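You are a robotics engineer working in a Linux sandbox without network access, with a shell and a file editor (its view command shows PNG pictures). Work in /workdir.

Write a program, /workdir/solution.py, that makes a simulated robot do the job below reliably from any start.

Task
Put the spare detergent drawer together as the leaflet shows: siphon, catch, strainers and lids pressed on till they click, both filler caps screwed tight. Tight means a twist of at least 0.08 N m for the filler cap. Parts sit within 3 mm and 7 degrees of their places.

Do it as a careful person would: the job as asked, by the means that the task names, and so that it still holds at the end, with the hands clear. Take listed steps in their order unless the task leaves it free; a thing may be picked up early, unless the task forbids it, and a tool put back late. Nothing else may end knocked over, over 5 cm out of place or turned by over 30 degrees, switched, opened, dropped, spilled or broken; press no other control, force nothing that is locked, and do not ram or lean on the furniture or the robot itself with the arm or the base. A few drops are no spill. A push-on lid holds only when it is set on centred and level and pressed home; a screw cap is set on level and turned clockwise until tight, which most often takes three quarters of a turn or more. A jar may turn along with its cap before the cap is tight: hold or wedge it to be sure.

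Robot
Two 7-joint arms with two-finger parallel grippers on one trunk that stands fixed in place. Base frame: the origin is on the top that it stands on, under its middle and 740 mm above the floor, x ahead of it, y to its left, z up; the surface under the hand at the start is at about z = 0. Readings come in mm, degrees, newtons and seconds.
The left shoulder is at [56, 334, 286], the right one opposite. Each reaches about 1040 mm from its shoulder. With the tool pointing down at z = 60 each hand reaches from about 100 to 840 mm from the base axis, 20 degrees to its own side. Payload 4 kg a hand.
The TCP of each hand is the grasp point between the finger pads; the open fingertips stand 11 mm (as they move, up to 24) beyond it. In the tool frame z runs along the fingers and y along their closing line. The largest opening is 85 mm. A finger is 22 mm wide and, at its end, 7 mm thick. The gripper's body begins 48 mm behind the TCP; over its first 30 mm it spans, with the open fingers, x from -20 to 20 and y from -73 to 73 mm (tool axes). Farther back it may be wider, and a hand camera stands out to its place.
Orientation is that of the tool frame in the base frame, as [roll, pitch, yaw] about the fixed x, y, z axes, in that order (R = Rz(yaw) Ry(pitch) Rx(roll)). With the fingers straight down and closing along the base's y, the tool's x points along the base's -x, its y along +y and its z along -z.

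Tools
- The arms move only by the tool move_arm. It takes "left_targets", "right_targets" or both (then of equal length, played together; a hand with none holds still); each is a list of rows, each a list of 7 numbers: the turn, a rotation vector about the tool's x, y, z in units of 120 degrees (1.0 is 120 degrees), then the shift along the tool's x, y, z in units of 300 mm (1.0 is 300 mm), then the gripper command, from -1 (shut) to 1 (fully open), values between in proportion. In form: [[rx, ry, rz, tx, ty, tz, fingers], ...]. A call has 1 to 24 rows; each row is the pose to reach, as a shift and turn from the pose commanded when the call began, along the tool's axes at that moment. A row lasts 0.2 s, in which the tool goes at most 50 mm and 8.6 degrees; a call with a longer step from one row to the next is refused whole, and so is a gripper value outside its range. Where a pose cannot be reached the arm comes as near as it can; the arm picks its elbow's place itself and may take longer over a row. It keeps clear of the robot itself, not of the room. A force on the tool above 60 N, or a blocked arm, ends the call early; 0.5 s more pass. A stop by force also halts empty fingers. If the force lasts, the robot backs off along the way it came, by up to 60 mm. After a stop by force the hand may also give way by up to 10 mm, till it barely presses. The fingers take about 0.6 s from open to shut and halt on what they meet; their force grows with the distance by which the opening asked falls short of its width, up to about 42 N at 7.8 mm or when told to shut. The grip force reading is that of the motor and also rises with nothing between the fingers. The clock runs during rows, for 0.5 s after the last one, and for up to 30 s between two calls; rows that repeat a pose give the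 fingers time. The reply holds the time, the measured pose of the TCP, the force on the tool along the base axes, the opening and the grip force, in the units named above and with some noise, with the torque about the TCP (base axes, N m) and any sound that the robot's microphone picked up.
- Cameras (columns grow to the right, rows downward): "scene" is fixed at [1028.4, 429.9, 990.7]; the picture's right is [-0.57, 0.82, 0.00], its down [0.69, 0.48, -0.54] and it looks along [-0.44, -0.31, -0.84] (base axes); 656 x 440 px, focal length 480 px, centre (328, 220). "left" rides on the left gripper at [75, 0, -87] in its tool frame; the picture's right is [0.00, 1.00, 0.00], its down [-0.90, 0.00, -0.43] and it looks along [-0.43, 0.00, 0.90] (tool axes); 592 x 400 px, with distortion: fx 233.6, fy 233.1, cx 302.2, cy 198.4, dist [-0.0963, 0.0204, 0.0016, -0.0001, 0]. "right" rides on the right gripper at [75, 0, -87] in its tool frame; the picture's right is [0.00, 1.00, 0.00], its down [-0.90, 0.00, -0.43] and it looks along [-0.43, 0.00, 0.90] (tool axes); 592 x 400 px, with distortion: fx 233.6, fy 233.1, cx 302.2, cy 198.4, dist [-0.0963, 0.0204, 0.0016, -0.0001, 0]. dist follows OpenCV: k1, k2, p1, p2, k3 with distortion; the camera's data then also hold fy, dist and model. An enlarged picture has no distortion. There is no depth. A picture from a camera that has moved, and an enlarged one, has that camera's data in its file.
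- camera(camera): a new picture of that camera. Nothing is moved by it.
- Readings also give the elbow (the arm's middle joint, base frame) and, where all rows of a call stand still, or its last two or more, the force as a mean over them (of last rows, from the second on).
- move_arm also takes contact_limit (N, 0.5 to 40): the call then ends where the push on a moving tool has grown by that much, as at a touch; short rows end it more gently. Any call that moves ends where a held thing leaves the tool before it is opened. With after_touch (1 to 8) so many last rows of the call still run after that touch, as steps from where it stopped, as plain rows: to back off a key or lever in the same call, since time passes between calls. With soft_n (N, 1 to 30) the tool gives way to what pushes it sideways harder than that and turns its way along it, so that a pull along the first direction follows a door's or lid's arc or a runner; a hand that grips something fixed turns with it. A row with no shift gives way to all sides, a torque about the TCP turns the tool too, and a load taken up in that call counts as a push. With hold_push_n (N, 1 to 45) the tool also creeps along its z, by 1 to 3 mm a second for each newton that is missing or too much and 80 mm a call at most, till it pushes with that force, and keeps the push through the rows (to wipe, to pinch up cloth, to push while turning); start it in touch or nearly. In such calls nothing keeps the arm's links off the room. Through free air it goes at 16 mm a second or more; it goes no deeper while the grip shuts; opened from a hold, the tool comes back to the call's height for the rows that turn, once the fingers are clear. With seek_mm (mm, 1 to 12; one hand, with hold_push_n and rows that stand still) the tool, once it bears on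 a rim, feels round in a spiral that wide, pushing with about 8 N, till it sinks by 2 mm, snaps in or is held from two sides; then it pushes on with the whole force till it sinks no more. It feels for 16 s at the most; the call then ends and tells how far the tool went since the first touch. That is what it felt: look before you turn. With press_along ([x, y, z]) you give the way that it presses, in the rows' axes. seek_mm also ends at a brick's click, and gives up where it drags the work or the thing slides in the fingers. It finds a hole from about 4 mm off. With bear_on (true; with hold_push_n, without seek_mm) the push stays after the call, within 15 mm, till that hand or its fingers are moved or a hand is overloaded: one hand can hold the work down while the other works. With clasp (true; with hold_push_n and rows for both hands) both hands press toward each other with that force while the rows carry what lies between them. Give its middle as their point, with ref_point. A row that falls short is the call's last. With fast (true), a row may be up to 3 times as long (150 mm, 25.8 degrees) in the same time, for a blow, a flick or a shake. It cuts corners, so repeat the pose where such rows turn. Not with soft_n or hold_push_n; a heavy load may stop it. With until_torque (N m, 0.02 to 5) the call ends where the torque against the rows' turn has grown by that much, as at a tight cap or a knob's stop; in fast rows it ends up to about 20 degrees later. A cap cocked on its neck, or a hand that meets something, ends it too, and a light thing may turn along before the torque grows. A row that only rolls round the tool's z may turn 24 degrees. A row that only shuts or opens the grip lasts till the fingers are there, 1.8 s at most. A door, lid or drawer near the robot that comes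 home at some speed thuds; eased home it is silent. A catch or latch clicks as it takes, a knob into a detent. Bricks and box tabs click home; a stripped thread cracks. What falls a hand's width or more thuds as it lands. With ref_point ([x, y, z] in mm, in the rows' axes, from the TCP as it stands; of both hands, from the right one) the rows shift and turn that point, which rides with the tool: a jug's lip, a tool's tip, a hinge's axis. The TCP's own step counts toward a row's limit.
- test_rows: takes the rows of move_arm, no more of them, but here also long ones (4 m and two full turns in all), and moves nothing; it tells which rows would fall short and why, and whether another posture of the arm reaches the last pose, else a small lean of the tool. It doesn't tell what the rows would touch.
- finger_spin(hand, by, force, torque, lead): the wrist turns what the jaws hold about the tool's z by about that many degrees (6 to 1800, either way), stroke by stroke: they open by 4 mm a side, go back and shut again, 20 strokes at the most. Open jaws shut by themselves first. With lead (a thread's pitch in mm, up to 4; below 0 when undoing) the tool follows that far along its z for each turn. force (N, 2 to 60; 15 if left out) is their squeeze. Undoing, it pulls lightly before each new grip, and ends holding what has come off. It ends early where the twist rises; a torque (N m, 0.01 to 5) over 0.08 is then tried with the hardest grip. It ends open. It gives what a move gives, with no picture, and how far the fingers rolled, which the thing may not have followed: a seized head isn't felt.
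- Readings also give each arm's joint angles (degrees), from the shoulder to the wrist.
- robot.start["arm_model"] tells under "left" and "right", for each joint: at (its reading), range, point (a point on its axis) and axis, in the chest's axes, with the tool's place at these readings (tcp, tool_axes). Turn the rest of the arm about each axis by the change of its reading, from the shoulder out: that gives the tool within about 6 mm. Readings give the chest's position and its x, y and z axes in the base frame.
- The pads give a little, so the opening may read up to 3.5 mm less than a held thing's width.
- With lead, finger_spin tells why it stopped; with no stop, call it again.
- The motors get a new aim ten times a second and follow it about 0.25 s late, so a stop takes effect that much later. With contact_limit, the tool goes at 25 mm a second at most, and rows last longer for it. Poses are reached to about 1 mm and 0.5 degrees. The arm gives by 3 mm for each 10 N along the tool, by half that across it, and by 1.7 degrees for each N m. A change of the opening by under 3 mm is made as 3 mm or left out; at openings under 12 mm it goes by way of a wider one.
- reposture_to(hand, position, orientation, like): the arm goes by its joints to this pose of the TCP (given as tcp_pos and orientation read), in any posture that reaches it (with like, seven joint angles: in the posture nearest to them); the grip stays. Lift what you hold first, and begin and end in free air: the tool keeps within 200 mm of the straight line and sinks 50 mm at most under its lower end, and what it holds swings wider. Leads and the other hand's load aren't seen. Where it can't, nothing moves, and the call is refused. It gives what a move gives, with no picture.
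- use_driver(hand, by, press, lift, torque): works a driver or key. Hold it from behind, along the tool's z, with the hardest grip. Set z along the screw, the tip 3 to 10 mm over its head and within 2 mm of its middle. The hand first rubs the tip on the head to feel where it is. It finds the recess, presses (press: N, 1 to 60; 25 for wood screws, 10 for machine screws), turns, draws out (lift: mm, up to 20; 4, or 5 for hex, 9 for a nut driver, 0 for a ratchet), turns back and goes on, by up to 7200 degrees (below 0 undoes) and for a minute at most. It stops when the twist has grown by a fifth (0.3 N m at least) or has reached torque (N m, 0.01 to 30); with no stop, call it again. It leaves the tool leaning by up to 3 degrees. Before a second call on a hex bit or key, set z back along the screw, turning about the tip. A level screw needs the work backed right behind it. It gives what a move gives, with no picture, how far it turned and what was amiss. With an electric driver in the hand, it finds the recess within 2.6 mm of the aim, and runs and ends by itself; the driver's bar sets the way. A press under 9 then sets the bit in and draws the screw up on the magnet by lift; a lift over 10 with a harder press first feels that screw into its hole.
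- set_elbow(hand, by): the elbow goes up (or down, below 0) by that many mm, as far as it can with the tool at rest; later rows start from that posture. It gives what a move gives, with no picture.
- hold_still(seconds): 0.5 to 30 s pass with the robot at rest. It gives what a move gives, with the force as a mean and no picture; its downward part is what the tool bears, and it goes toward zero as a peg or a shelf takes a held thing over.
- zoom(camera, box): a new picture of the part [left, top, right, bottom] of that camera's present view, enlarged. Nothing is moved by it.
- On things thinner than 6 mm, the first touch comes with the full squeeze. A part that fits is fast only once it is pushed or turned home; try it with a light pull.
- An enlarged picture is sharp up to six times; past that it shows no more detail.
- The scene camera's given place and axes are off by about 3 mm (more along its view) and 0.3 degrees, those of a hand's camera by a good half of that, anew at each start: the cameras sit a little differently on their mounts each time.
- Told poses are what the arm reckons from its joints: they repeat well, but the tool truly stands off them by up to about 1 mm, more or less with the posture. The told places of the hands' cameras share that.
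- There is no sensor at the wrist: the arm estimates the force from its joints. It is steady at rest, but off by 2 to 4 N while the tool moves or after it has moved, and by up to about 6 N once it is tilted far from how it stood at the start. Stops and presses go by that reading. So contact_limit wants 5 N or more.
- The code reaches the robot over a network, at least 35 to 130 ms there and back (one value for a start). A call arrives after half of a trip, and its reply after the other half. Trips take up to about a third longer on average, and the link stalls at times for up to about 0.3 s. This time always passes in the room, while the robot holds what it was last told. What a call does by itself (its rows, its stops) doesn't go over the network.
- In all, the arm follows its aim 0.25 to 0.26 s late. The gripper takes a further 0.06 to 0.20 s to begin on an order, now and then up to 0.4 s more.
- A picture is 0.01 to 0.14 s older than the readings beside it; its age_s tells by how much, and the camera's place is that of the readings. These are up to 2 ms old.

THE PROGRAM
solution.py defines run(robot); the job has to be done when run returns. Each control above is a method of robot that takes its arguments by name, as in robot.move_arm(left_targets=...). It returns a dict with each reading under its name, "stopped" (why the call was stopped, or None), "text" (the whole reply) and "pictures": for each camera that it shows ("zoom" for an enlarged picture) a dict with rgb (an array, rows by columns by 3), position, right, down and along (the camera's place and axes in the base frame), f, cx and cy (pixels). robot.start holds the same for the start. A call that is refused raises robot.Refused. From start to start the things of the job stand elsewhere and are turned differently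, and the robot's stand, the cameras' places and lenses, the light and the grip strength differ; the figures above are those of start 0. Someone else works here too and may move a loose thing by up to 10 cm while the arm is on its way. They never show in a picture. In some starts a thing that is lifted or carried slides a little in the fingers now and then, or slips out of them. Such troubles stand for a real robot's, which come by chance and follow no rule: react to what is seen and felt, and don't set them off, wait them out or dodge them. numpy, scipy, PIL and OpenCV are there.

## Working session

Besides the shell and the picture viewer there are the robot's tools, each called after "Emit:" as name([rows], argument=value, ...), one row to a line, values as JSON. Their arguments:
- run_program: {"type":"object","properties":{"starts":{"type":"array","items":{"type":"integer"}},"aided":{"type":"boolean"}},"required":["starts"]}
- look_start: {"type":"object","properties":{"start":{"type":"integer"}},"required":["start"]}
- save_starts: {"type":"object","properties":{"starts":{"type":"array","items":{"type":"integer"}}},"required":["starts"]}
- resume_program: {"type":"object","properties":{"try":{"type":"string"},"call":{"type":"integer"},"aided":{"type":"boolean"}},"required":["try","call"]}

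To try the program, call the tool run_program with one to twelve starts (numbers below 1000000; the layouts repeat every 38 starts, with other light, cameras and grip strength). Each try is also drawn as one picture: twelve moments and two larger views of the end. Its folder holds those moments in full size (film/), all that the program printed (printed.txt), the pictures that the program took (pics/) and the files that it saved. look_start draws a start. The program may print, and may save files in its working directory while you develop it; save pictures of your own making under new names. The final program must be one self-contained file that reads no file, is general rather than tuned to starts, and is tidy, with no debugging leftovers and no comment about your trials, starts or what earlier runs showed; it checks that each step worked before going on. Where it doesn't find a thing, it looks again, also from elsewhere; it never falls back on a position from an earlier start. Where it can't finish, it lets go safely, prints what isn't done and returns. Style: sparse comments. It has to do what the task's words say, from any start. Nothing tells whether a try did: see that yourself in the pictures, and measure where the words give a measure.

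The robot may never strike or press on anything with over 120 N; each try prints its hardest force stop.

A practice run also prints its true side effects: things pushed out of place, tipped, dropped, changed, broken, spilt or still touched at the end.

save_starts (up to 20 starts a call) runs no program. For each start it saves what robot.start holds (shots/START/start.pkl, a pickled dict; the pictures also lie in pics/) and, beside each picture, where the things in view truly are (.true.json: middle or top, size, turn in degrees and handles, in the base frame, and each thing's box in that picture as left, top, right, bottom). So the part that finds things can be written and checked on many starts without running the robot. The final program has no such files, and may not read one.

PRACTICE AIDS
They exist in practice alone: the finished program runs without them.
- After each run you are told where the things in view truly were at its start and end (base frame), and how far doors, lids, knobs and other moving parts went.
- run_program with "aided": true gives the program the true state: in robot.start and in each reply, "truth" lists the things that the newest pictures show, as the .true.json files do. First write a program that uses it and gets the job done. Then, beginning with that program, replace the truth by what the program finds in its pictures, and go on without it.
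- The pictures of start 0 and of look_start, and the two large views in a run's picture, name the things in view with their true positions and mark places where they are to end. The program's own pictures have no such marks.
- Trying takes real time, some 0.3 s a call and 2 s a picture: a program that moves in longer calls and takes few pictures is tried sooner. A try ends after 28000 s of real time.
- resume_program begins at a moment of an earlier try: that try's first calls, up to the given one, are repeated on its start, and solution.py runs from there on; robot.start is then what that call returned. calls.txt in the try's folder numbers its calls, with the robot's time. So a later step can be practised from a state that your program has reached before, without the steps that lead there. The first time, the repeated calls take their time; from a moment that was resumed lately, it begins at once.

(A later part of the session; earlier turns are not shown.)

Emit:
run_program(starts=[1,5,9,13,17,21,25,29], aided=true)

```text
start 1: the program ran to its end; ended at 1011 s after 743 calls; force stops 0; side effects: none; picture: runs/049_start1/film.png
truly, at the start (base frame, mm): detergent drawer tray middle [331.0, -46.0, 23.0], turned -149.0 degrees; powder flap middle [137.0, 72.0, 32.0], turned 83.0 degrees; drawer front middle [494.0, -345.0, 37.0], turned -96.0 degrees; detergent tank middle [260.0, 309.0, 30.0], turned 81.0 degrees; softener tank middle [355.0, -248.0, 30.0], turned -80.0 degrees; siphon cap middle [314.0, -551.0, 11.0], turned -60.0 degrees; release catch middle [322.0, 210.0, 9.0], turned -87.0 degrees; strainer middle [573.0, 206.0, 9.0], turned -140.0 degrees; detergent tank lid middle [326.0, 137.0, 11.0], turned -92.0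 degrees; strainer middle [155.0, -379.0, 9.0], turned 7.0 degrees; softener tank lid middle [283.0, -385.0, 11.0], turned -95.0 degrees; filler cap middle [405.0, -459.0, 8.0], turned -115.0 degrees; catch block middle [428.0, 230.0, 9.0], turned -90.0 degrees; leaflet middle [651.0, -56.0, 133.0], turned -92.0 degrees; dish brush middle [648.0, 430.0, 20.0], turned -82.0 degrees
truly, at the end (base frame, mm): detergent drawer tray middle [416.0, -17.0, 23.0], turned -146.0 degrees; powder flap middle [415.0, -15.0, 36.0], turned -146.0 degrees; drawer front middle [494.0, -345.0, 37.0], turned -96.0 degrees; detergent tank middle [480.0, 17.0, 70.0], turned 34.0 degrees; softener tank middle [355.0, -248.0, 30.0], turned -80.0 degrees; siphon cap middle [414.0, -114.0, 36.0], turned 118.0 degrees; release catch middle [470.0, -97.0, 45.0], turned 34.0 degrees; strainer middle [573.0, 206.0, 9.0], turned -140.0 degrees; detergent tank lid middle [326.0, 137.0, 11.0], turned -92.0 degrees; strainer middle [155.0, -379.0, 9.0], turned 7.0 degrees; softener tank lid middle [283.0, -385.0, 11.0], turned -95.0 degrees; filler cap middle [405.0, -459.0, 8.0], turned -115.0 degrees; leaflet middle [651.0, -56.0, 133.0], turned -92.0 degrees; catch block middle [428.0, 230.0, 9.0], turned -90.0 degrees; dish brush middle [648.0, 430.0, 20.0], turned -82.0 degrees
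+++F

start 5: the program ran to its end; ended at 1678 s after 1327 calls; force stops 0; side effects: none; picture: runs/049_start5/film.png
truly, at the start (base frame, mm): detergent drawer tray middle [385.0, -205.0, 23.0], turned 124.0 degrees; powder flap middle [388.0, 20.0, 32.0], turned -122.0 degrees; drawer front middle [439.0, -464.0, 37.0], turned 47.0 degrees; detergent tank middle [79.0, -154.0, 30.0], turned -136.0 degrees; softener tank middle [562.0, -318.0, 30.0], turned 26.0 degrees; siphon cap middle [738.0, -456.0, 11.0], turned -165.0 degrees; release catch middle [333.0, -30.0, 9.0], turned -141.0 degrees; strainer middle [88.0, 83.0, 9.0], turned 144.0 degrees; detergent tank lid middle [233.0, -8.0, 11.0], turned -38.0 degrees; strainer middle [512.0, -496.0, 9.0], turned 57.0 degrees; softener tank lid middle [281.0, -431.0, 11.0], turned 32.0 degrees; filler cap middle [585.0, -463.0, 8.0], turned -9.0 degrees; leaflet middle [666.0, -59.0, 133.0], turned -39.0 degrees; catch block middle [211.0, 112.0, 9.0], turned -45.0 degrees
truly, at the end (base frame, mm): detergent drawer tray middle [326.0, -241.0, 23.0], turned 127.0 degrees; powder flap middle [270.0, -208.0, 29.0], turned -143.0 degrees; drawer front middle [439.0, -464.0, 37.0], turned 47.0 degrees; detergent tank middle [355.0, -291.0, 34.0], turned -53.0 degrees; softener tank middle [361.0, -20.0, 30.0], turned 180.0 degrees; siphon cap middle [229.0, -244.0, 36.0], turned -83.0 degrees; release catch middle [249.0, -300.0, 45.0], turned -53.0 degrees; strainer middle [88.0, 83.0, 9.0], turned 144.0 degrees; detergent tank lid middle [233.0, -8.0, 11.0], turned -38.0 degrees; filler cap middle [91.0, -9.0, 8.0], turned 113.0 degrees; strainer middle [512.0, -496.0, 9.0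], turned 57.0 degrees; softener tank lid middle [281.0, -431.0, 11.0], turned 32.0 degrees; filler cap middle [585.0, -463.0, 8.0], turned -9.0 degrees; catch block middle [211.0, 112.0, 9.0], turned -45.0 degrees; leaflet middle [666.0, -59.0, 133.0], turned -39.0 degrees
F+++F

start 9: the program ran to its end; ended at 1002 s after 654 calls; force stops 1, the hardest at 101 N; side effects: none; picture: runs/049_start9/film.png
truly, at the start (base frame, mm): detergent drawer tray middle [310.0, -97.0, 23.0], turned 100.0 degrees; powder flap middle [449.0, 110.0, 32.0], turned 114.0 degrees; drawer front middle [462.0, -397.0, 37.0], turned 107.0 degrees; detergent tank middle [294.0, 52.0, 30.0], turned -87.0 degrees; softener tank middle [322.0, -269.0, 30.0], turned -89.0 degrees; siphon cap middle [16.0, -415.0, 11.0], turned 102.0 degrees; release catch middle [365.0, 177.0, 9.0], turned 122.0 degrees; strainer middle [491.0, 205.0, 9.0], turned 78.0 degrees; detergent tank lid middle [199.0, 177.0, 11.0], turned -106.0 degrees; filler cap middle [486.0, -25.0, 8.0], turned -109.0 degrees; strainer middle [473.0, -206.0, 9.0], turned -46.0 degrees; softener tank lid middle [241.0, -358.0, 11.0], turned 75.0 degrees; filler cap middle [360.0, -423.0, 8.0], turned -12.0 degrees; leaflet middle [647.0, -87.0, 133.0], turned -86.0 degrees; catch block middle [428.0, 230.0, 9.0], turned -90.0 degrees
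truly, at the end (base frame, mm): detergent drawer tray middle [294.0, -95.0, 23.0], turned 97.0 degrees; powder flap middle [296.0, -95.0, 36.0], turned -83.0 degrees; drawer front middle [462.0, -397.0, 37.0], turned 107.0 degrees; detergent tank middle [294.0, 52.0, 30.0], turned -87.0 degrees; softener tank middle [322.0, -269.0, 30.0], turned -89.0 degrees; siphon cap middle [209.0, -49.0, 52.0], turned 3.0 degrees; release catch middle [196.0, -58.0, 17.0], turned -96.0 degrees; strainer middle [491.0, 205.0, 9.0], turned 78.0 degrees; detergent tank lid middle [199.0, 177.0, 11.0], turned -106.0 degrees; filler cap middle [486.0, -25.0, 8.0], turned -109.0 degrees; strainer middle [473.0, -206.0, 9.0], turned -46.0 degrees; softener tank lid middle [241.0, -358.0, 11.0], turned 75.0 degrees; filler cap middle [360.0, -423.0, 8.0], turned -12.0 degrees; leaflet middle [647.0, -87.0, 133.0], turned -86.0 degrees; catch block middle [428.0, 230.0, 9.0], turned -90.0 degrees
+FF

start 13: the program ran to its end; ended at 2999 s after 2072 calls; force stops 0; side effects: none; picture: runs/049_start13/film.png
truly, at the start (base frame, mm): detergent drawer tray middle [289.0, 324.0, 23.0], turned -86.0 degrees; powder flap middle [403.0, 513.0, 32.0], turned -100.0 degrees; drawer front middle [413.0, 72.0, 37.0], turned 101.0 degrees; detergent tank middle [296.0, 608.0, 30.0], turned -156.0 degrees; softener tank middle [284.0, 58.0, 30.0], turned 78.0 degrees; siphon cap middle [60.0, 100.0, 11.0], turned -55.0 degrees; release catch middle [310.0, 455.0, 9.0], turned 91.0 degrees; strainer middle [200.0, 503.0, 9.0], turned -110.0 degrees; detergent tank lid middle [103.0, 582.0, 11.0], turned 14.0 degrees; filler cap middle [492.0, 557.0, 8.0],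 turned -53.0 degrees; strainer middle [304.0, 186.0, 9.0], turned -44.0 degrees; softener tank lid middle [430.0, -102.0, 11.0], turned 104.0 degrees; filler cap middle [127.0, 13.0, 8.0], turned 4.0 degrees; catch block middle [428.0, 630.0, 9.0], turned -90.0 degrees; leaflet middle [623.0, 263.0, 133.0], turned -82.0 degrees
truly, at the end (base frame, mm): detergent drawer tray middle [288.0, 344.0, 23.0], turned -89.0 degrees; powder flap middle [286.0, 343.0, 36.0], turned -89.0 degrees; drawer front middle [149.0, 354.0, 26.0], turned -89.0 degrees; detergent tank middle [295.0, 400.0, 34.0], turned -89.0 degrees; softener tank middle [272.0, 287.0, 34.0], turned 91.0 degrees; siphon cap middle [369.0, 289.0, 36.0], turned 169.0 degrees; release catch middle [385.0, 346.0, 45.0], turned 91.0 degrees; strainer middle [295.0, 400.0, 32.0], turned -160.0 degrees; detergent tank lid middle [295.0, 400.0, 69.0], turned -89.0 degrees; filler cap middle [295.0, 400.0, 78.0], turned -28.0 degrees; strainer middle [320.0, 343.0, 13.0], turned 1.0 degrees; softener tank lid middle [272.0, 287.0, 69.0], turned 91.0 degrees; filler cap middle [272.0, 287.0, 78.0], turned 174.0 degrees; catch block middle [428.0, 630.0, 9.0], turned -90.0 degrees; dish brush middle [648.0, 830.0, 20.0], turned -82.0 degrees
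++++++F++++F

start 17: the program ran to its end; ended at 1079 s after 951 calls; force stops 0; side effects: none; picture: runs/049_start17/film.png
truly, at the start (base frame, mm): detergent drawer tray middle [416.0, 171.0, 23.0], turned -129.0 degrees; powder flap middle [361.0, 578.0, 32.0], turned 139.0 degrees; drawer front middle [225.0, -100.0, 37.0], turned 55.0 degrees; detergent tank middle [337.0, 451.0, 30.0], turned 59.0 degrees; softener tank middle [246.0, 128.0, 30.0], turned -130.0 degrees; siphon cap middle [168.0, 10.0, 11.0], turned -29.0 degrees; release catch middle [516.0, 391.0, 9.0], turned 0.0 degrees; strainer middle [554.0, 604.0, 9.0], turned 41.0 degrees; detergent tank lid middle [607.0, 514.0, 11.0], turned -12.0 degrees; filler cap middle [549.0, 239.0, 8.0], turned -57.0 degrees; strainer middle [76.0, 187.0, 9.0], turned -45.0 degrees; softener tank lid middle [122.0, 80.0, 11.0], turned -38.0 degrees; filler cap middle [131.0, -45.0, 8.0], turned 89.0 degrees; leaflet middle [557.0, -37.0, 133.0], turned -135.0 degrees
truly, at the end (base frame, mm): detergent drawer tray middle [464.0, 218.0, 23.0], turned -131.0 degrees; powder flap middle [449.0, 230.0, 13.0], turned -131.0 degrees; drawer front middle [225.0, -100.0, 37.0], turned 55.0 degrees; detergent tank middle [518.0, 266.0, 70.0], turned 49.0 degrees; softener tank middle [246.0, 128.0, 30.0], turned -130.0 degrees; siphon cap middle [487.0, 123.0, 36.0], turned 138.0 degrees; release catch middle [537.0, 155.0, 45.0], turned 49.0 degrees; strainer middle [554.0, 604.0, 9.0], turned 41.0 degrees; detergent tank lid middle [607.0, 514.0, 11.0], turned -12.0 degrees; filler cap middle [575.0, 268.0, 8.0], turned -73.0 degrees; strainer middle [76.0, 187.0, 9.0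], turned -45.0 degrees; softener tank lid middle [122.0, 80.0, 11.0], turned -38.0 degrees; filler cap middle [131.0, -45.0, 8.0], turned 89.0 degrees; catch block middle [677.0, 355.0, 9.0], turned -135.0 degrees; leaflet middle [557.0, -37.0, 133.0], turned -135.0 degrees
F++F

start 21: the program ran to its end; ended at 1098 s after 741 calls; force stops 0; side effects: none; picture: runs/049_start21/film.png
truly, at the start (base frame, mm): detergent drawer tray middle [274.0, -19.0, 23.0], turned -1.0 degrees; powder flap middle [451.0, 144.0, 32.0], turned 41.0 degrees; drawer front middle [433.0, -92.0, 37.0], turned 105.0 degrees; detergent tank middle [194.0, 169.0, 30.0], turned 78.0 degrees; softener tank middle [271.0, -229.0, 30.0], turned 22.0 degrees; siphon cap middle [324.0, -408.0, 11.0], turned 110.0 degrees; release catch middle [422.0, 44.0, 9.0], turned 175.0 degrees; strainer middle [443.0, 273.0, 9.0], turned -154.0 degrees; detergent tank lid middle [268.0, 259.0, 11.0], turned 87.0 degrees; filler cap middle [192.0, 344.0, 8.0], turned -110.0 degrees; strainer middle [412.0, -272.0, 9.0], turned 120.0 degrees; softener tank lid middle [70.0, -169.0, 11.0], turned -24.0 degrees; filler cap middle [235.0, -400.0, 8.0], turned -35.0 degrees; catch block middle [428.0, 330.0, 9.0], turned -90.0 degrees; leaflet middle [629.0, -42.0, 133.0], turned -83.0 degrees; dish brush middle [648.0, 530.0, 20.0], turned -82.0 degrees
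truly, at the end (base frame, mm): detergent drawer tray middle [276.0, -20.0, 23.0], turned -1.0 degrees; powder flap middle [280.0, 3.0, 41.0], turned 176.0 degrees; drawer front middle [433.0, -92.0, 37.0], turned 105.0 degrees; detergent tank middle [194.0, 169.0, 30.0], turned 78.0 degrees; softener tank middle [271.0, -229.0, 30.0], turned 22.0 degrees; siphon cap middle [324.0, -408.0, 11.0], turned 110.0 degrees; release catch middle [278.0, 39.0, 13.0], turned 127.0 degrees; strainer middle [443.0, 273.0, 9.0], turned -154.0 degrees; detergent tank lid middle [268.0, 259.0, 11.0], turned 87.0 degrees; filler cap middle [192.0, 344.0, 8.0], turned -110.0 degrees; strainer middle [412.0, -272.0, 9.0], turned 120.0 degrees; softener tank lid middle [70.0, -169.0, 11.0], turned -24.0 degrees; filler cap middle [235.0, -400.0, 8.0], turned -35.0 degrees; leaflet middle [629.0, -42.0, 133.0], turned -83.0 degrees; catch block middle [428.0, 330.0, 9.0], turned -90.0 degrees
FF

start 25: the program ran to its end; ended at 2252 s after 1977 calls; force stops 1, the hardest at 60 N; side effects: none; picture: runs/049_start25/film.png
truly, at the start (base frame, mm): detergent drawer tray middle [325.0, 0.0, 23.0], turned -90.0 degrees; powder flap middle [337.0, 378.0, 32.0], turned 4.0 degrees; drawer front middle [435.0, -226.0, 37.0], turned 16.0 degrees; detergent tank middle [304.0, 150.0, 30.0], turned -90.0 degrees; softener tank middle [422.0, -441.0, 30.0], turned -74.0 degrees; siphon cap middle [267.0, -229.0, 11.0], turned 138.0 degrees; release catch middle [394.0, 275.0, 9.0], turned 69.0 degrees; strainer middle [469.0, 132.0, 9.0], turned 80.0 degrees; detergent tank lid middle [255.0, 278.0, 11.0], turned -83.0 degrees; filler cap middle [120.0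, 1.0, 8.0], turned -14.0 degrees; strainer middle [459.0, -133.0, 9.0], turned 69.0 degrees; softener tank lid middle [248.0, -133.0, 11.0], turned 95.0 degrees; filler cap middle [510.0, -331.0, 8.0], turned -170.0 degrees; leaflet middle [615.0, 80.0, 133.0], turned -89.0 degrees; catch block middle [428.0, 330.0, 9.0], turned -90.0 degrees; dish brush middle [648.0, 530.0, 20.0], turned -82.0 degrees
truly, at the end (base frame, mm): detergent drawer tray middle [265.0, 86.0, 23.0], turned -94.0 degrees; powder flap middle [263.0, 86.0, 36.0], turned 86.0 degrees; drawer front middle [435.0, -226.0, 37.0], turned 16.0 degrees; detergent tank middle [277.0, 141.0, 34.0], turned -94.0 degrees; softener tank middle [243.0, 31.0, 34.0], turned 86.0 degrees; siphon cap middle [340.0, 24.0, 36.0], turned 127.0 degrees; release catch middle [361.0, 79.0, 45.0], turned 86.0 degrees; strainer middle [317.0, 92.0, 13.0], turned 76.0 degrees; detergent tank lid middle [254.0, 281.0, 11.0], turned -83.0 degrees; filler cap middle [120.0, 1.0, 8.0], turned -14.0 degrees; strainer middle [227.0, 100.0, 13.0], turned 81.0 degrees; softener tank lid middle [248.0, -133.0, 11.0], turned 95.0 degrees; filler cap middle [510.0, -331.0, 8.0], turned -170.0 degrees
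+++++FF

start 29: the program ran to its end; ended at 2228 s after 1850 calls; force stops 0; side effects: none; picture: runs/049_start29/film.png
truly, at the start (base frame, mm): detergent drawer tray middle [288.0, 268.0, 23.0], turned -87.0 degrees; powder flap middle [544.0, 557.0, 32.0], turned -159.0 degrees; drawer front middle [396.0, 66.0, 37.0], turned 74.0 degrees; detergent tank middle [356.0, 448.0, 30.0], turned -117.0 degrees; softener tank middle [113.0, 111.0, 30.0], turned 98.0 degrees; siphon cap middle [309.0, 12.0, 11.0], turned -69.0 degrees; release catch middle [426.0, 609.0, 9.0], turned 16.0 degrees; detergent tank lid middle [10.0, 508.0, 11.0], turned -41.0 degrees; filler cap middle [207.0, 414.0, 8.0], turned 22.0 degrees; strainer middle [340.0, -119.0, 9.0], turned 78.0 degrees; softener tank lid middle [171.0, -158.0, 11.0], turned -169.0 degrees; filler cap middle [249.0, -149.0, 8.0], turned 52.0 degrees; catch block middle [378.0, 580.0, 9.0], turned -90.0 degrees; leaflet middle [566.0, 282.0, 133.0], turned -90.0 degrees; dish brush middle [598.0, 780.0, 20.0], turned -82.0 degrees
truly, at the end (base frame, mm): detergent drawer tray middle [291.0, 271.0, 23.0], turned -86.0 degrees; powder flap middle [289.0, 271.0, 36.0], turned 94.0 degrees; drawer front middle [396.0, 66.0, 37.0], turned 74.0 degrees; detergent tank middle [296.0, 326.0, 34.0], turned -86.0 degrees; softener tank middle [276.0, 213.0, 34.0], turned 93.0 degrees; siphon cap middle [374.0, 220.0, 36.0], turned 152.0 degrees; release catch middle [356.0, 267.0, 17.0], turned -71.0 degrees; strainer middle [296.0, 326.0, 32.0], turned -82.0 degrees; detergent tank lid middle [10.0, 508.0, 11.0], turned -41.0 degrees; filler cap middle [207.0, 414.0, 8.0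], turned 22.0 degrees; strainer middle [234.0, 203.0, 17.0], turned 95.0 degrees; softener tank lid middle [171.0, -158.0, 11.0], turned -169.0 degrees; filler cap middle [249.0, -149.0, 8.0], turned 52.0 degrees; leaflet middle [566.0, 282.0, 133.0], turned -90.0 degrees; catch block middle [378.0, 580.0, 9.0], turned -90.0 degrees
+F++++F
```

```bash
cd /workdir && for f in runs/0{1,2,3,4}*/log.txt; do if ! grep -q DROP $f; then grep -B3 "has slipped" $f | grep -v "fit[0-9]" | awk -v f=$(basename $(dirname $f)) '{print f": "$0}' | cut -c1-200; fi; done | grep -v "^.*: --" | head -150; ls runs/0{1,2,3,4}*/log.txt | xargs grep -L DROP | wc -l
```

```text
036_start115:  282.8    scan right detergent t:+0.83 d=[ 1.   0.2 -0. ] a=0
036_start115:  291.2   #265 move_arm stopped in row 3 (right hand): the held thing left the tool 
036_start115:  291.2   TROUBLE the detergent tank has slipped from the right hand
036_start118:  333.3 #326 hand_over strainer of the detergent tank
036_start118:  338.5   #328 reposture_to stopped (right hand): the held thing left the tool {'heard': 'thud'}
036_start118:  338.5   TROUBLE the strainer of the detergent tank has slipped from the right hand
036_start125:  511.5 #459 insert filler cap of the detergent lid
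036_start125:  511.5 #459 make_way right
036_start125:  516.7   #461 reposture_to stopped (left hand): the held thing left the tool 
036_start125:  516.7   TROUBLE the filler cap of the detergent lid has slipped from the left hand
036_start147:  300.5    scan left detergent t:+0.92 d=[-0.1 -0.3  0. ] a=0
036_start147:  309.3   #294 move_arm stopped in row 3 (left hand): the held thing left the tool 
036_start147:  309.3   TROUBLE the detergent tank has slipped from the left hand
036_start147:  463.6 #426 hand_over strainer of the detergent tank
036_start147:  466.9   #427 reposture_to stopped (right hand): the held thing left the tool {'heard': 'thud'}
036_start147:  466.9   TROUBLE the strainer of the detergent tank has slipped from the right hand
036_start148:  275.5    scan right detergent t:+0.92 d=[-0.4 -2.1  0.1] a=0
036_start148:  284.1   #255 move_arm stopped in row 3 (right hand): the held thing left the tool 
036_start148:  284.1   TROUBLE the detergent tank has slipped from the right hand
043_start390:  267.0    scan right softener ta:+0.79 d=[1.  0.2 0. ] a=0
043_start390:  278.0   #242 move_arm stopped in row 3 (right hand): the held thing left the tool 
043_start390:  278.0   TROUBLE the softener tank has slipped from the right hand
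043_start392:  600.0 #510 insert filler cap of the detergent lid
043_start392:  602.2   #511 reposture_to stopped (left hand): the held thing left the tool 
043_start392:  602.2   TROUBLE the filler cap of the detergent lid has slipped from the left hand
043_start411:  373.6 #307 hand_over strainer of the detergent tank
043_start411:  378.2   #308 reposture_to stopped (right hand): the held thing left the tool {'heard': 'thud'}
043_start411:  378.2   TROUBLE the strainer of the detergent tank has slipped from the right hand
043_start412:  414.1 #358 hand_over strainer of the softener tank
043_start412:  415.6   #359 reposture_to stopped (left hand): the held thing left the tool {'heard': 'thud'}
043_start412:  415.6   TROUBLE the strainer of the softener tank has slipped from the left hand
043_start412:  596.0 #528 recover strainer of the softener tank
043_start412:  597.3 #529 set_down strainer of the softener tank cost 29 left
043_start412:  610.5   #532 move_arm stopped in row 2 (left hand): the held thing left the tool {'heard': 'thud'}
043_start412:  610.5   TROUBLE the strainer of the softener tank has slipped from the left hand
044_start397:  122.6 #163 insert release catch
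044_start397:  124.3   #164 reposture_to stopped (right hand): the held thing left the tool {'heard': 'thud'}
044_start397:  124.3   TROUBLE the release catch has slipped from the right hand
044_start397:  381.5    scan left strainer of:+0.36 d=[-0.9  1.1  0. ] a=0
044_start397:  392.3   #358 move_arm stopped in row 3 (left hand): the held thing left the tool 
044_start397:  392.3   TROUBLE the strainer of the detergent tank has slipped from the left hand
044_start397:  889.6 #672 insert drawer front
044_start397:  894.8   #674 reposture_to stopped (left hand): the held thing left the tool {'heard': 'thud'}
044_start397:  894.8   TROUBLE the drawer front has slipped from the left hand
044_start397:  924.2 #700 hand_over drawer front
044_start397:  926.9   #701 reposture_to stopped (left hand): the held thing left the tool 
044_start397:  926.9   TROUBLE the drawer front has slipped from the left hand
044_start400:  671.3 #577 insert filler cap of the detergent lid
044_start400:  674.1   #578 reposture_to stopped (left hand): the held thing left the tool {'heard': 'thud'}
044_start400:  674.1   TROUBLE the filler cap of the detergent lid has slipped from the left hand
044_start406:  481.1 #440 insert filler cap of the detergent lid
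044_start406:  484.2   #441 reposture_to stopped (left hand): the held thing left the tool 
044_start406:  484.2   TROUBLE the filler cap of the detergent lid has slipped from the left hand
044_start406:  693.8 #556 set_down filler cap of the softener lid cost 18 right
044_start406:  700.1   #557 reposture_to stopped (right hand): the held thing left the tool 
044_start406:  700.1   TROUBLE the filler cap of the softener lid has slipped from the right hand
044_start407:  290.9 #279 hand_over strainer of the detergent tank
044_start407:  290.9 #279 make_way right
044_start407:  296.9   #281 reposture_to stopped (left hand): the held thing left the tool {'heard': 'thud'}
044_start407:  296.9   TROUBLE the strainer of the detergent tank has slipped from the left hand
044_start407:  356.6 #330 insert strainer of the detergent tank
044_start407:  356.6 #330 make_way left
044_start407:  362.9   #332 reposture_to stopped (right hand): the held thing left the tool {'heard': 'thud'}
044_start407:  362.9   TROUBLE the strainer of the detergent tank has slipped from the right hand
044_start409:  703.3 #549 insert filler cap of the softener lid
044_start409:  705.8   #550 reposture_to stopped (right hand): the held thing left the tool {'heard': 'thud'}
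044_start409:  705.8   TROUBLE the filler cap of the softener lid has slipped from the right hand
044_start409:  851.5    scan right drawer fron:+0.68 d=[-0.1  1.6  0. ] a=0
044_start409:  861.8   #673 move_arm stopped in row 3 (right hand): the held thing left the tool 
044_start409:  861.8   TROUBLE the drawer front has slipped from the right hand
044_start415:  257.3    scan left softener ta:+0.84 d=[-1.1  3.2 -0. ] a=0
044_start415:  267.7   #254 move_arm stopped in row 3 (left hand): the held thing left the tool 
044_start415:  267.7   TROUBLE the softener tank has slipped from the left hand
044_start415:  284.2    scan left softener ta:+0.82 d=[ 0.8  0.2 -0. ] a=0
044_start415:  302.7   #282 move_arm stopped in row 3 (left hand): the held thing left the tool 
044_start415:  302.7   TROUBLE the softener tank has slipped from the left hand
86
```

```bash
cd /workdir && grep -h "FAIL\|DROP" runs/049_start*/log.txt | cut -c1-210
```

```text
  55.9 DROP powder flap from [331.2 -45.7 130.5] by [-40.8   2.3  31.7]
 253.9 DROP release catch from [ 376.  -134.6  113.5] by [-64.6  76.4  31.2]
 387.8 DROP siphon cap from [ 318.5 -148.6  128. ] by [-29.5  95.8  16.3]
 499.6 DROP detergent tank from [378.5 -30.6 127.8] by [-19.4  14.7  30.6]
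 999.0 FAIL detergent tank time TRUE ([480.0, 17.0, 70.0], 47, [19.0, 121.0])
  57.6 DROP powder flap from [287.  323.7 129.5] by [-13.8   8.3  33.9]
 352.8 DROP release catch from [385.7 332.4 113.9] by [-125.9  -24.3   11.8]
 470.5 DROP siphon cap from [372.3 274.1 127.4] by [-57.1  67.3  33.2]
 553.7 DROP detergent tank from [292.3 381.6 127.3] by [  2.1 -32.6  21.5]
 736.4 DROP softener tank from [273.3 268.4 128. ] by [-13.7  28.4  29.4]
 901.6 DROP strainer of the detergent tank from [293.4 383.3 121.3] by [-25.7 -26.3  33.9]
1165.1 DROP strainer of the softener tank from [275.8 270.  121.8] by [68.2 38.4 31.9]
1621.8 FAIL strainer of the softener tank time TRUE ([320.0, 340.0, 13.0], 90, [0.0, 26.0])
1655.9 DROP detergent lid from [291.8 393.8 108.9] by [19.9 -2.1  1. ]
2045.1 DROP softener lid from [274.2 281.5 108.9] by [ -2.1 101.8  36. ]
2366.8 DROP filler cap of the detergent lid from [292.5 396.7 105.2] by [15.1  5.4 26. ]
2712.1 DROP filler cap of the softener lid from [267.2 286.  105.5] by [33.3 61.1 11. ]
2921.5 DROP drawer front from [170.8 343.3 134.7] by [17.  -1.8  1.3]
2982.7 FAIL drawer front the drawer front is wedged in TRUE ([149.0, 354.0, 26.0], 55, [-12.0, 63.0])
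  56.7 DROP powder flap from [417.6 170.6 129.7] by [ 37.3 -48.5  31.6]
 583.1 FAIL powder flap time TRUE ([398.0, 186.0, 13.0], 95, [-1.0, 26.0])
 617.7 DROP release catch from [495.9 109.9 113.7] by [-38.8  71.6  19.9]
 782.6 DROP siphon cap from [447.1  75.2 127.9] by [ 7.6 26.7 12.8]
 862.2 DROP detergent tank from [461.3 206.6 128.2] by [  2.2 -29.   15.4]
1063.5 FAIL detergent tank there is no way to bring the detergent tank to its place TRUE ([518.0, 266.0, 70.0], 46, [19.0, 121.0])
  57.1 DROP powder flap from [272.  -20.5 129.9] by [-97.1  41.6   6.7]
 558.4 FAIL powder flap time TRUE ([278.0, 6.0, 41.0], 156, [1.0, 81.0])
 606.4 DROP release catch from [273.4  78.5 114.7] by [-21.  -49.6  14.3]
1087.1 FAIL release catch time TRUE ([278.0, 39.0, 13.0], 90, [4.0, 22.0])
  53.1 DROP powder flap from [321.4   0.5 130.1] by [-8.3  7.4 39.4]
 211.4 DROP release catch from [422.6   1.1 114. ] by [-78.5  17.6   4.1]
 470.6 DROP siphon cap from [405.4 -56.  127.3] by [-27.7 -31.2  39.8]
 570.3 DROP detergent tank from [333.   55.  128.4] by [ 25.2 -36.7  20.4]
1087.7 DROP softener tank from [296.5  19.1 128.4] by [ 17.1 -53.5  22.2]
1243.3 DROP strainer of the detergent tank from [333.4 128.8 121.6] by [  5.4 -89.6  28.9]
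1699.3 FAIL strainer of the detergent tank time TRUE ([317.0, 92.0, 13.0], 90, [2.0, 24.0])
1761.2 DROP strainer of the softener tank from [241.9  30.3 122.5] by [25.9 93.8  6. ]
2245.1 FAIL strainer of the softener tank time TRUE ([227.0, 100.0, 13.0], 90, [2.0, 24.0])
  80.8 DROP powder flap from [287.4 268.9 130.1] by [35.4 25.2  5.2]
 555.9 DROP release catch from [386.3 277.6 113.8] by [-44.3  -7.5  28. ]
1039.6 FAIL release catch time TRUE ([355.0, 266.0, 17.0], 90, [4.0, 30.0])
1094.3 DROP siphon cap from [372.8 218.2 127.7] by [-41.1 -54.5  39.3]
1236.3 DROP detergent tank from [296.1 328.2 128.4] by [-31.8 -37.8  19.5]
1379.2 DROP softener tank from [277.5 213.3 127.8] by [2.  3.2 9.4]
1557.2 DROP strainer of the detergent tank from [295.6 327.1 121.9] by [ -4.4 -73.9  28.9]
1691.6 DROP strainer of the softener tank from [277.7 211.7 122.3] by [-13.4 -25.   35.7]
2218.6 FAIL strainer of the softener tank time TRUE ([296.0, 326.0, 32.0], 0, [8.0, 56.0])
  54.1 DROP powder flap from [ 386.4 -202.5  129.5] by [26.5  6.8 16. ]
 574.4 FAIL powder flap time TRUE ([342.0, -146.0, 37.0], 138, [-6.0, 80.0])
 614.9 DROP release catch from [ 301.9 -259.4  114.5] by [73.9 33.7 27. ]
 825.7 DROP siphon cap from [ 286.  -202.8  128.4] by [-14.4  -5.8  29.7]
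1061.8 DROP detergent tank from [ 405.4 -256.2  127.6] by [-23.5  -8.1   7.5]
1142.5 DROP softener tank from [ 367.5 -147.4  128.4] by [ 11.6 -28.5  13.6]
1676.6 FAIL softener tank time TRUE ([307.0, -185.0, 98.0], 1, [67.0, 128.0])
  61.5 DROP powder flap from [312.4 -97.  129.7] by [22.  -2.6 37.3]
 288.5 DROP release catch from [ 211.  -118.9  113.9] by [ 13.3 -23.5   6.5]
 451.6 FAIL release catch the release catch is wedged in TRUE ([208.0, -69.0, 17.0], 90, [4.0, 30.0])
 523.0 DROP siphon cap from [217.  -61.1 127.6] by [94.7 -5.9  5.2]
 993.9 FAIL siphon cap time TRUE ([209.0, -49.0, 52.0], 4, [22.0, 83.0])
```

```bash
cd /workdir && cat > ep <<'EOF'
#!/bin/bash
# ep RUN_startN t0 t1 : the log between two times, without fits
awk -v a=$2 -v b=$3 '$1>=a && $1<=b' runs/$1/log.txt | grep -v "fit[0-9]* \(check\|note\|hand_o\|insert\)\|cont=\|hold=\|make_way" | cut -c1-${4:-150}
EOF
chmod +x ep; ./ep 049_start13 1165 1400 | head -40; echo; ./ep 049_start21 606 1087 | head -60
```

```text
1165.1 DROP strainer of the softener tank from [275.8 270.  121.8] by [68.2 38.4 31.9]
1167.9   TROUBLE the strainer of the softener tank has slipped from the right hand
1167.9 #852 recover strainer of the softener tank
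1167.9 #852 search
1170.9    scan right strainer of:0.20
1189.1    scan left
1208.1    scan right strainer of:0.44
1208.1 #909 work_free strainer of the softener tank
1234.0    scan left strainer of:+0.35 d=[-0.7 -0.7  0. ] a=0
1256.6    scan left strainer of:+0.34 d=[-6.1 -0.6 -0. ] a=0
1256.6 #947 work_free strainer of the softener tank
1275.8    scan left strainer of:+0.40 d=[-0.2  0.1  0. ] a=0
1298.4    scan left strainer of:+0.48 d=[-5.8  2.3 -0. ] a=0
1298.4 #988 work_free strainer of the softener tank
1316.0    scan left strainer of:+0.50 d=[-0.   0.1  0. ] a=0
1337.6    scan left strainer of:+0.47 d=[-4.9  1.3  0. ] a=0
1337.6 #1028 work_free strainer of the softener tank
1353.6    scan left strainer of:+0.51 d=[-0.1  0.1  0. ] a=0
1374.2    scan left strainer of:+0.45 d=[-7.7  0.1  0. ] a=0
1374.2 #1064 work_free strainer of the softener tank
1396.1    scan right strainer of:+0.49 d=[0.5 0.3 0. ] a=0

 606.4 DROP release catch from [273.4  78.5 114.7] by [-21.  -49.6  14.3]
 609.4   TROUBLE the release catch has slipped from the right hand
 609.4 #496 recover release catch
 609.4 #496 search
 611.8    scan right release cat:0.70
 611.8 #504 work_free release catch
 630.1    scan right release cat:+0.61 d=[-0.6  0.6  0.6] a=7
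 650.7    scan right release cat:+0.66 d=[ 5.2 -3.   0. ] a=1
 650.7 #521 work_free release catch
 665.7    scan right release cat:+0.64 d=[-0.2  0.  -0. ] a=0
 686.4    scan right release cat:+0.53 d=[-4.5  4.3 -0. ] a=2
 686.4 #537 work_free release catch
 700.6    scan right release cat:+0.56 d=[0.1 0.  0. ] a=0
 721.6    scan right release cat:-3.12 d=[ 2.8 -7.9 -0. ] a=3
 721.6 #554 work_free release catch
 737.5    scan right release cat:+0.57 d=[ 0.2 -0.   0. ] a=1
 761.2    scan right release cat:+0.53 d=[-2.8  6.7  0. ] a=2
 761.2 #575 work_free release catch
 780.3    scan right release cat:+0.60 d=[-0.2  0.4  0. ] a=0
 800.9    scan right release cat:+0.65 d=[-1.  -1.9 -0. ] a=2
 800.9 #592 work_free release catch
 815.6    scan right release cat:+0.62 d=[-0.1 -0.1  0. ] a=0
 836.4    scan right release cat:+0.63 d=[-0.5 -2.1 -0. ] a=1
 836.4 #609 work_free release catch
 852.1    scan right release cat:+0.59 d=[ 0.1 -0.1  0. ] a=0
 874.3    scan right release cat:+0.56 d=[-4.2  4.7 -0. ] a=0
 874.3 #627 work_free release catch
 889.1    scan right release cat:+0.56 d=[-0.3 -0.2  0. ] a=0
 911.0    scan right release cat:+0.58 d=[ 4.8 -3.6 -0. ] a=0
 911.0 #648 work_free release catch
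 925.6    scan right release cat:+0.57 d=[-0.1  0.   0. ] a=0
 947.3    scan right release cat:-6.47 d=[-5.8  6.   0. ] a=1
 947.3 #670 work_free release catch
 963.8    scan right release cat:+0.57 d=[-0.3  0.  -0. ] a=0
 985.2    scan right release cat:+0.63 d=[ 5.3 -1.2 -0. ] a=1
 985.2 #691 work_free release catch
 999.0    scan right release cat:+0.63 d=[-0.   0.1 -0. ] a=0
1020.3    scan right release cat:-1.86 d=[ 5.2 -6.7  0. ] a=2
1020.3 #708 work_free release catch
1033.7    scan right release cat:+0.57 d=[ 0.1 -0.1  0. ] a=0
1053.5    scan right release cat:+0.58 d=[-3.6  4.2 -0. ] a=1
1053.5 #724 work_free release catch
1067.1    scan right release cat:+0.59 d=[-0.  -0.1 -0. ] a=0
```

```bash
cd /workdir && cat > /tmp/c.py <<'EOF'
exec(open('/workdir/dev/replay.py').read())
for path,k in (('049_start21/state0504',1),('049_start13/state0909',6)):
    job=state(f'runs/{path}.pkl'); p=job.parts[k]; tray=job.tray
    L=inverse(tray.T)@p.T; print(p.name,'in tray',apply(L,p.shape.middle),'\n',np.round(L[:3,:3],2))
    obst=job.room.obstacles(p); g=p.kind.grasps
    for yaw in range(0,180,15):
        mid=apply(tray.T,np.r_[apply(L,p.shape.middle)*(0,1,1)+(56.25*round(apply(L,p.shape.middle)[0]/56),0,0)])
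        T=twisted(p.T,np.r_[mid-p.middle,0,0,np.radians(yaw)],p.middle)
        tools=(T@p.kind.symmetries)[:,None]@g.poses; best=(-99,)
        for w in np.unique(g.widths):
            idx=np.nonzero((g.widths==w)&(tools[...,2,2]<-0.5))
            if not len(idx[0]): continue
            b=gripper_boxes(w).at(tools[idx]); gap=np.minimum(b.gap(obst),lowest(b)+3); i=gap.argmax()
            if gap[i]>best[0]:
                one=gripper_boxes(w).at(tools[idx][i]); each=[Boxes(one.poses[0,j:j+1],one.half[j:j+1],one.margin[j:j+1]).gap(obst)[0] for j in range(len(one.half))]
                best=(round(gap[i],1),w,np.round(tools[idx][i][2,2],2),np.array(each)[:9])
        print(yaw,'own gap %.1f'%p.shape.boxes.at(T).gap(obst)[0],*best,feasible(Planner(job.room,p).at_rest(T,PLAY-LEAST_PLAY)))
print(PLAY,LEAST_PLAY)
EOF
OPENBLAS_NUM_THREADS=1 python3 /tmp/c.py
```

```text
release catch in tray [ 4.9 53.9 12.2] 
 [[ 0.7  0.1  0.7]
 [-0.7 -0.1  0.7]
 [ 0.1 -1.   0. ]]Traceback (most recent call last):
  File "/tmp/c.py", line 15, in <module>
    one=gripper_boxes(w).at(tools[idx][i]); each=[Boxes(one.poses[0,j:j+1],one.half[j:j+1],one.margin[j:j+1]).gap(obst)[0] for j in range(len(one.half))]
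                                                  ~~~~~~~~~~~~~~~~~~~~~~~~~~~~~~~~~~~~~~~~~~~~~~~~~~~~~~~~~~~~~~~^^^^^^
  File "/tmp/all.py", line 106, in gap
    poses = self.poses.reshape(-1, len(self.half), 4, 4)
ValueError: cannot reshape array of size 4 into shape (1,4,4)
```

```bash
cd /workdir && sed -n 75,135p src/a_geometry.py; sed -i 's/one.poses\[0,j:j+1\]/one.poses[j:j+1]/' /tmp/c.py; OPENBLAS_NUM_THREADS=1 python3 /tmp/c.py
```

```text
    return turn(unit(axis), np.degrees(np.arccos(np.clip(a @ b, -1, 1))))


# ---------------------------------------------------------------- shapes

class Boxes:
    """Oriented boxes, each swollen by a margin; the poses may carry one leading batch axis."""

    def __init__(self, poses, half, margin=0.0):
        self.poses, self.half = np.array(poses, float), np.array(half, float)
        self.margin = np.broadcast_to(margin, len(self.half))

    def at(self, T, margin=0.0):
        return Boxes(T[..., None, :, :] @ self.poses, self.half, self.margin + margin)

    def __add__(self, other):
        return Boxes(np.concatenate([self.poses, other.poses], -3), np.r_[self.half, other.half],
                     np.r_[self.margin, other.margin])

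    def flat(self):
        count = self.poses.size // (16 * len(self.half))
        return Boxes(self.poses.reshape(-1, 4, 4), np.tile(self.half, (count, 1)), np.tile(self.margin, count))

    def beyond(self, normals):
        """How far each member of the batch reaches along each normal."""
        poses = self.poses.reshape(-1, len(self.half), 4, 4)
        reach = (np.abs(normals @ poses[..., :3, :3]) * self.half[:, None]).sum(-1)
        return (poses[..., :3, 3] @ normals.T + reach + self.margin[:, None]).max(1)

    def gap(self, fixed, enough=20.0):
        """The least gap to some fixed boxes for each member of the batch, by separating axes."""
        poses = self.poses.reshape(-1, len(self.half), 4, 4)
        least = np.full(len(poses), enough)
        bulk = np.linalg.norm(self.half, axis=1) + self.margin + enough
        for back, half, margin in zip(inverse(fixed.poses), fixed.half, fixed.margin):
            t = poses[..., :3, 3] @ back[:3, :3].T + back[:3, 3]
            n, a = np.nonzero((np.maximum(np.abs(t) - half, 0) ** 2).sum(-1) < (bulk + margin) ** 2)
            if not len(n):
                continue
            t, mine = t[n, a], self.half[a]
            edges = np.swapaxes(back[:3, :3] @ poses[n, a, :3, :3], 1, 2)
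            nearest = t - (np.clip((edges @ t[..., None])[..., 0], -mine, mine)[:, None] @ edges)[:, 0]
            axes = np.concatenate([np.broadcast_to(np.eye(3), edges.shape), edges,
                                   unit(np.stack([t - np.clip(t, -half, half), nearest], 1) + 1e-6)]
                                  + [unit(np.cross(edges, axis) + 1e-6) for axis in np.eye(3)], 1)
            apart = np.abs(axes @ t[..., None]) - np.abs(axes @ np.swapaxes(edges, 1, 2)) @ mine[..., None]
            apart = apart[..., 0] - np.abs(axes) @ half
            np.minimum.at(least, n, apart.max(1) - self.margin[a] - margin)
        return least


def balls(centres, radius):
    poses = np.tile(np.eye(4), np.shape(centres)[:-1] + (1, 1))
    poses[..., :3, 3] = centres
    return Boxes(poses, np.zeros((poses.shape[-3], 3)), radius)


class Solid:
    """A convex piece, its edges rounded by the given radius."""

    def __init__(self, points, radius=0.0, axes=np.eye(3)):
release catch in tray [ 4.9 53.9 12.2] 
 [[ 0.7  0.1  0.7]
 [-0.7 -0.1  0.7]
 [ 0.1 -1.   0. ]]
0 own gap -2.1 -11.9 12.0 -0.87 [ -7.9 -10.4   0.5   6.2  -5.1 -11.9  -3.3   4.9  17.7] False
15 own gap -2.1 -10.0 12.0 -0.97 [-2.4 -7.6  0.6  6.9 -7.4 -7.  -8.4 -1.7  1. ] False
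30 own gap -2.1 -9.9 26.0 -0.97 [-2.5 -8.4 -6.3 -6.3 -9.9 -6.5  5.1 19.7 20. ] False
45 own gap -2.1 -9.0 12.0 -0.97 [-2.  -1.4  0.6  3.5 -4.  -5.7  0.3  3.8 -4.2] False
60 own gap -2.1 -11.0 32.0 -0.92 [ -4.5 -11.   -0.2  -1.6  -9.   -5.4  -6.1  -4.8  10. ] False
75 own gap -2.1 -11.1 12.0 -0.87 [ -2.3  -6.   -2.1   0.4  -5.1 -11.1  -1.2   0.7  -5.5] False
90 own gap -2.1 -9.0 32.0 -0.99 [-4.5 -8.9 -5.6 -9.  -6.3 -0.4 -2.6 -1.2 -0.5] False
105 own gap -2.1 -11.3 32.0 -0.99 [ -2.2  -6.5  -5.8 -11.3  -6.1  -0.8   4.    5.3   4.2] False
120 own gap -2.1 -11.0 32.0 -0.99 [ -2.2  -8.   -4.8 -11.   -6.2  -0.1   9.4  10.    7. ] False
135 own gap -2.1 -8.2 32.0 -0.99 [-0.8 -7.1 -1.7 -8.2 -6.3 -0.2 11.4 13.   3.6] False
150 own gap -2.1 -9.0 32.0 -0.99 [-2.7 -9.  -1.8 -8.1 -6.4 -0.4  9.   7.2 -5.8] False
165 own gap -2.1 -9.0 26.0 -0.95 [-2.7 -0.4 -0.9 -4.7 -7.3 -5.7 -8.5 -9.  -0.5] False
strainer of the softener tank in tray [ 1.7 44.5 12.7] 
 [[ 0.  0. -1.]
 [-1. -0. -0.]
 [-0.  1.  0.]]
0 own gap -0.2 -12.5 18.0 -1.0 [  0.6   2.8   0.6   2.5  -2.6 -12.5  -9.6   5.4  20. ] False
15 own gap -0.2 -12.6 18.0 -0.97 [  0.6   6.9   0.7   1.   -5.2 -12.6 -12.1   2.9  20. ] False
30 own gap -0.2 -13.4 18.0 -0.97 [ -6.4  -8.2   0.6  -0.8  -3.2 -13.4  -9.7   0.6  20. ] False
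45 own gap -0.2 -12.5 48.0 -1.0 [ -6.9 -11.4  -4.7  -9.3 -12.5 -11.5  -2.   12.9  20. ] False
60 own gap -0.2 -11.2 48.0 -1.0 [ -1.7  -4.9   1.2  -1.9  -9.1 -11.2  -3.3  11.7  20. ] False
75 own gap -0.2 -14.8 48.0 -0.97 [ -3.3  -9.5   2.3   0.7 -12.7 -14.8  -6.5   8.   20. ] False
90 own gap -0.1 -14.5 48.0 -0.97 [  1.9   2.8  -0.4  -6.9  -9.1 -14.5  -8.7   4.4  20. ] False
105 own gap -0.1 -14.8 48.0 -1.0 [ -3.   -9.3   3.1   1.3 -10.8 -14.8  -4.6  10.4  20. ] False
120 own gap -0.2 -11.4 48.0 -1.0 [  0.8  -2.5  -1.9  -5.2  -8.8 -11.4  -3.4  11.6  20. ] False
135 own gap -0.2 -9.6 18.0 -1.0 [-4.5 -9.1  0.6  7.1 -6.6 -9.6 -9.6  5.4 20. ] False
150 own gap -0.2 -9.6 18.0 -1.0 [ 0.5  7.  -4.2 -7.4 -5.4 -8.8 -9.6  5.4 20. ] False
165 own gap -0.2 -10.5 18.0 -1.0 [  0.5   5.6  -1.7  -3.3  -5.4 -10.5  -9.6   5.4  20. ] False
4.0 1.6
```

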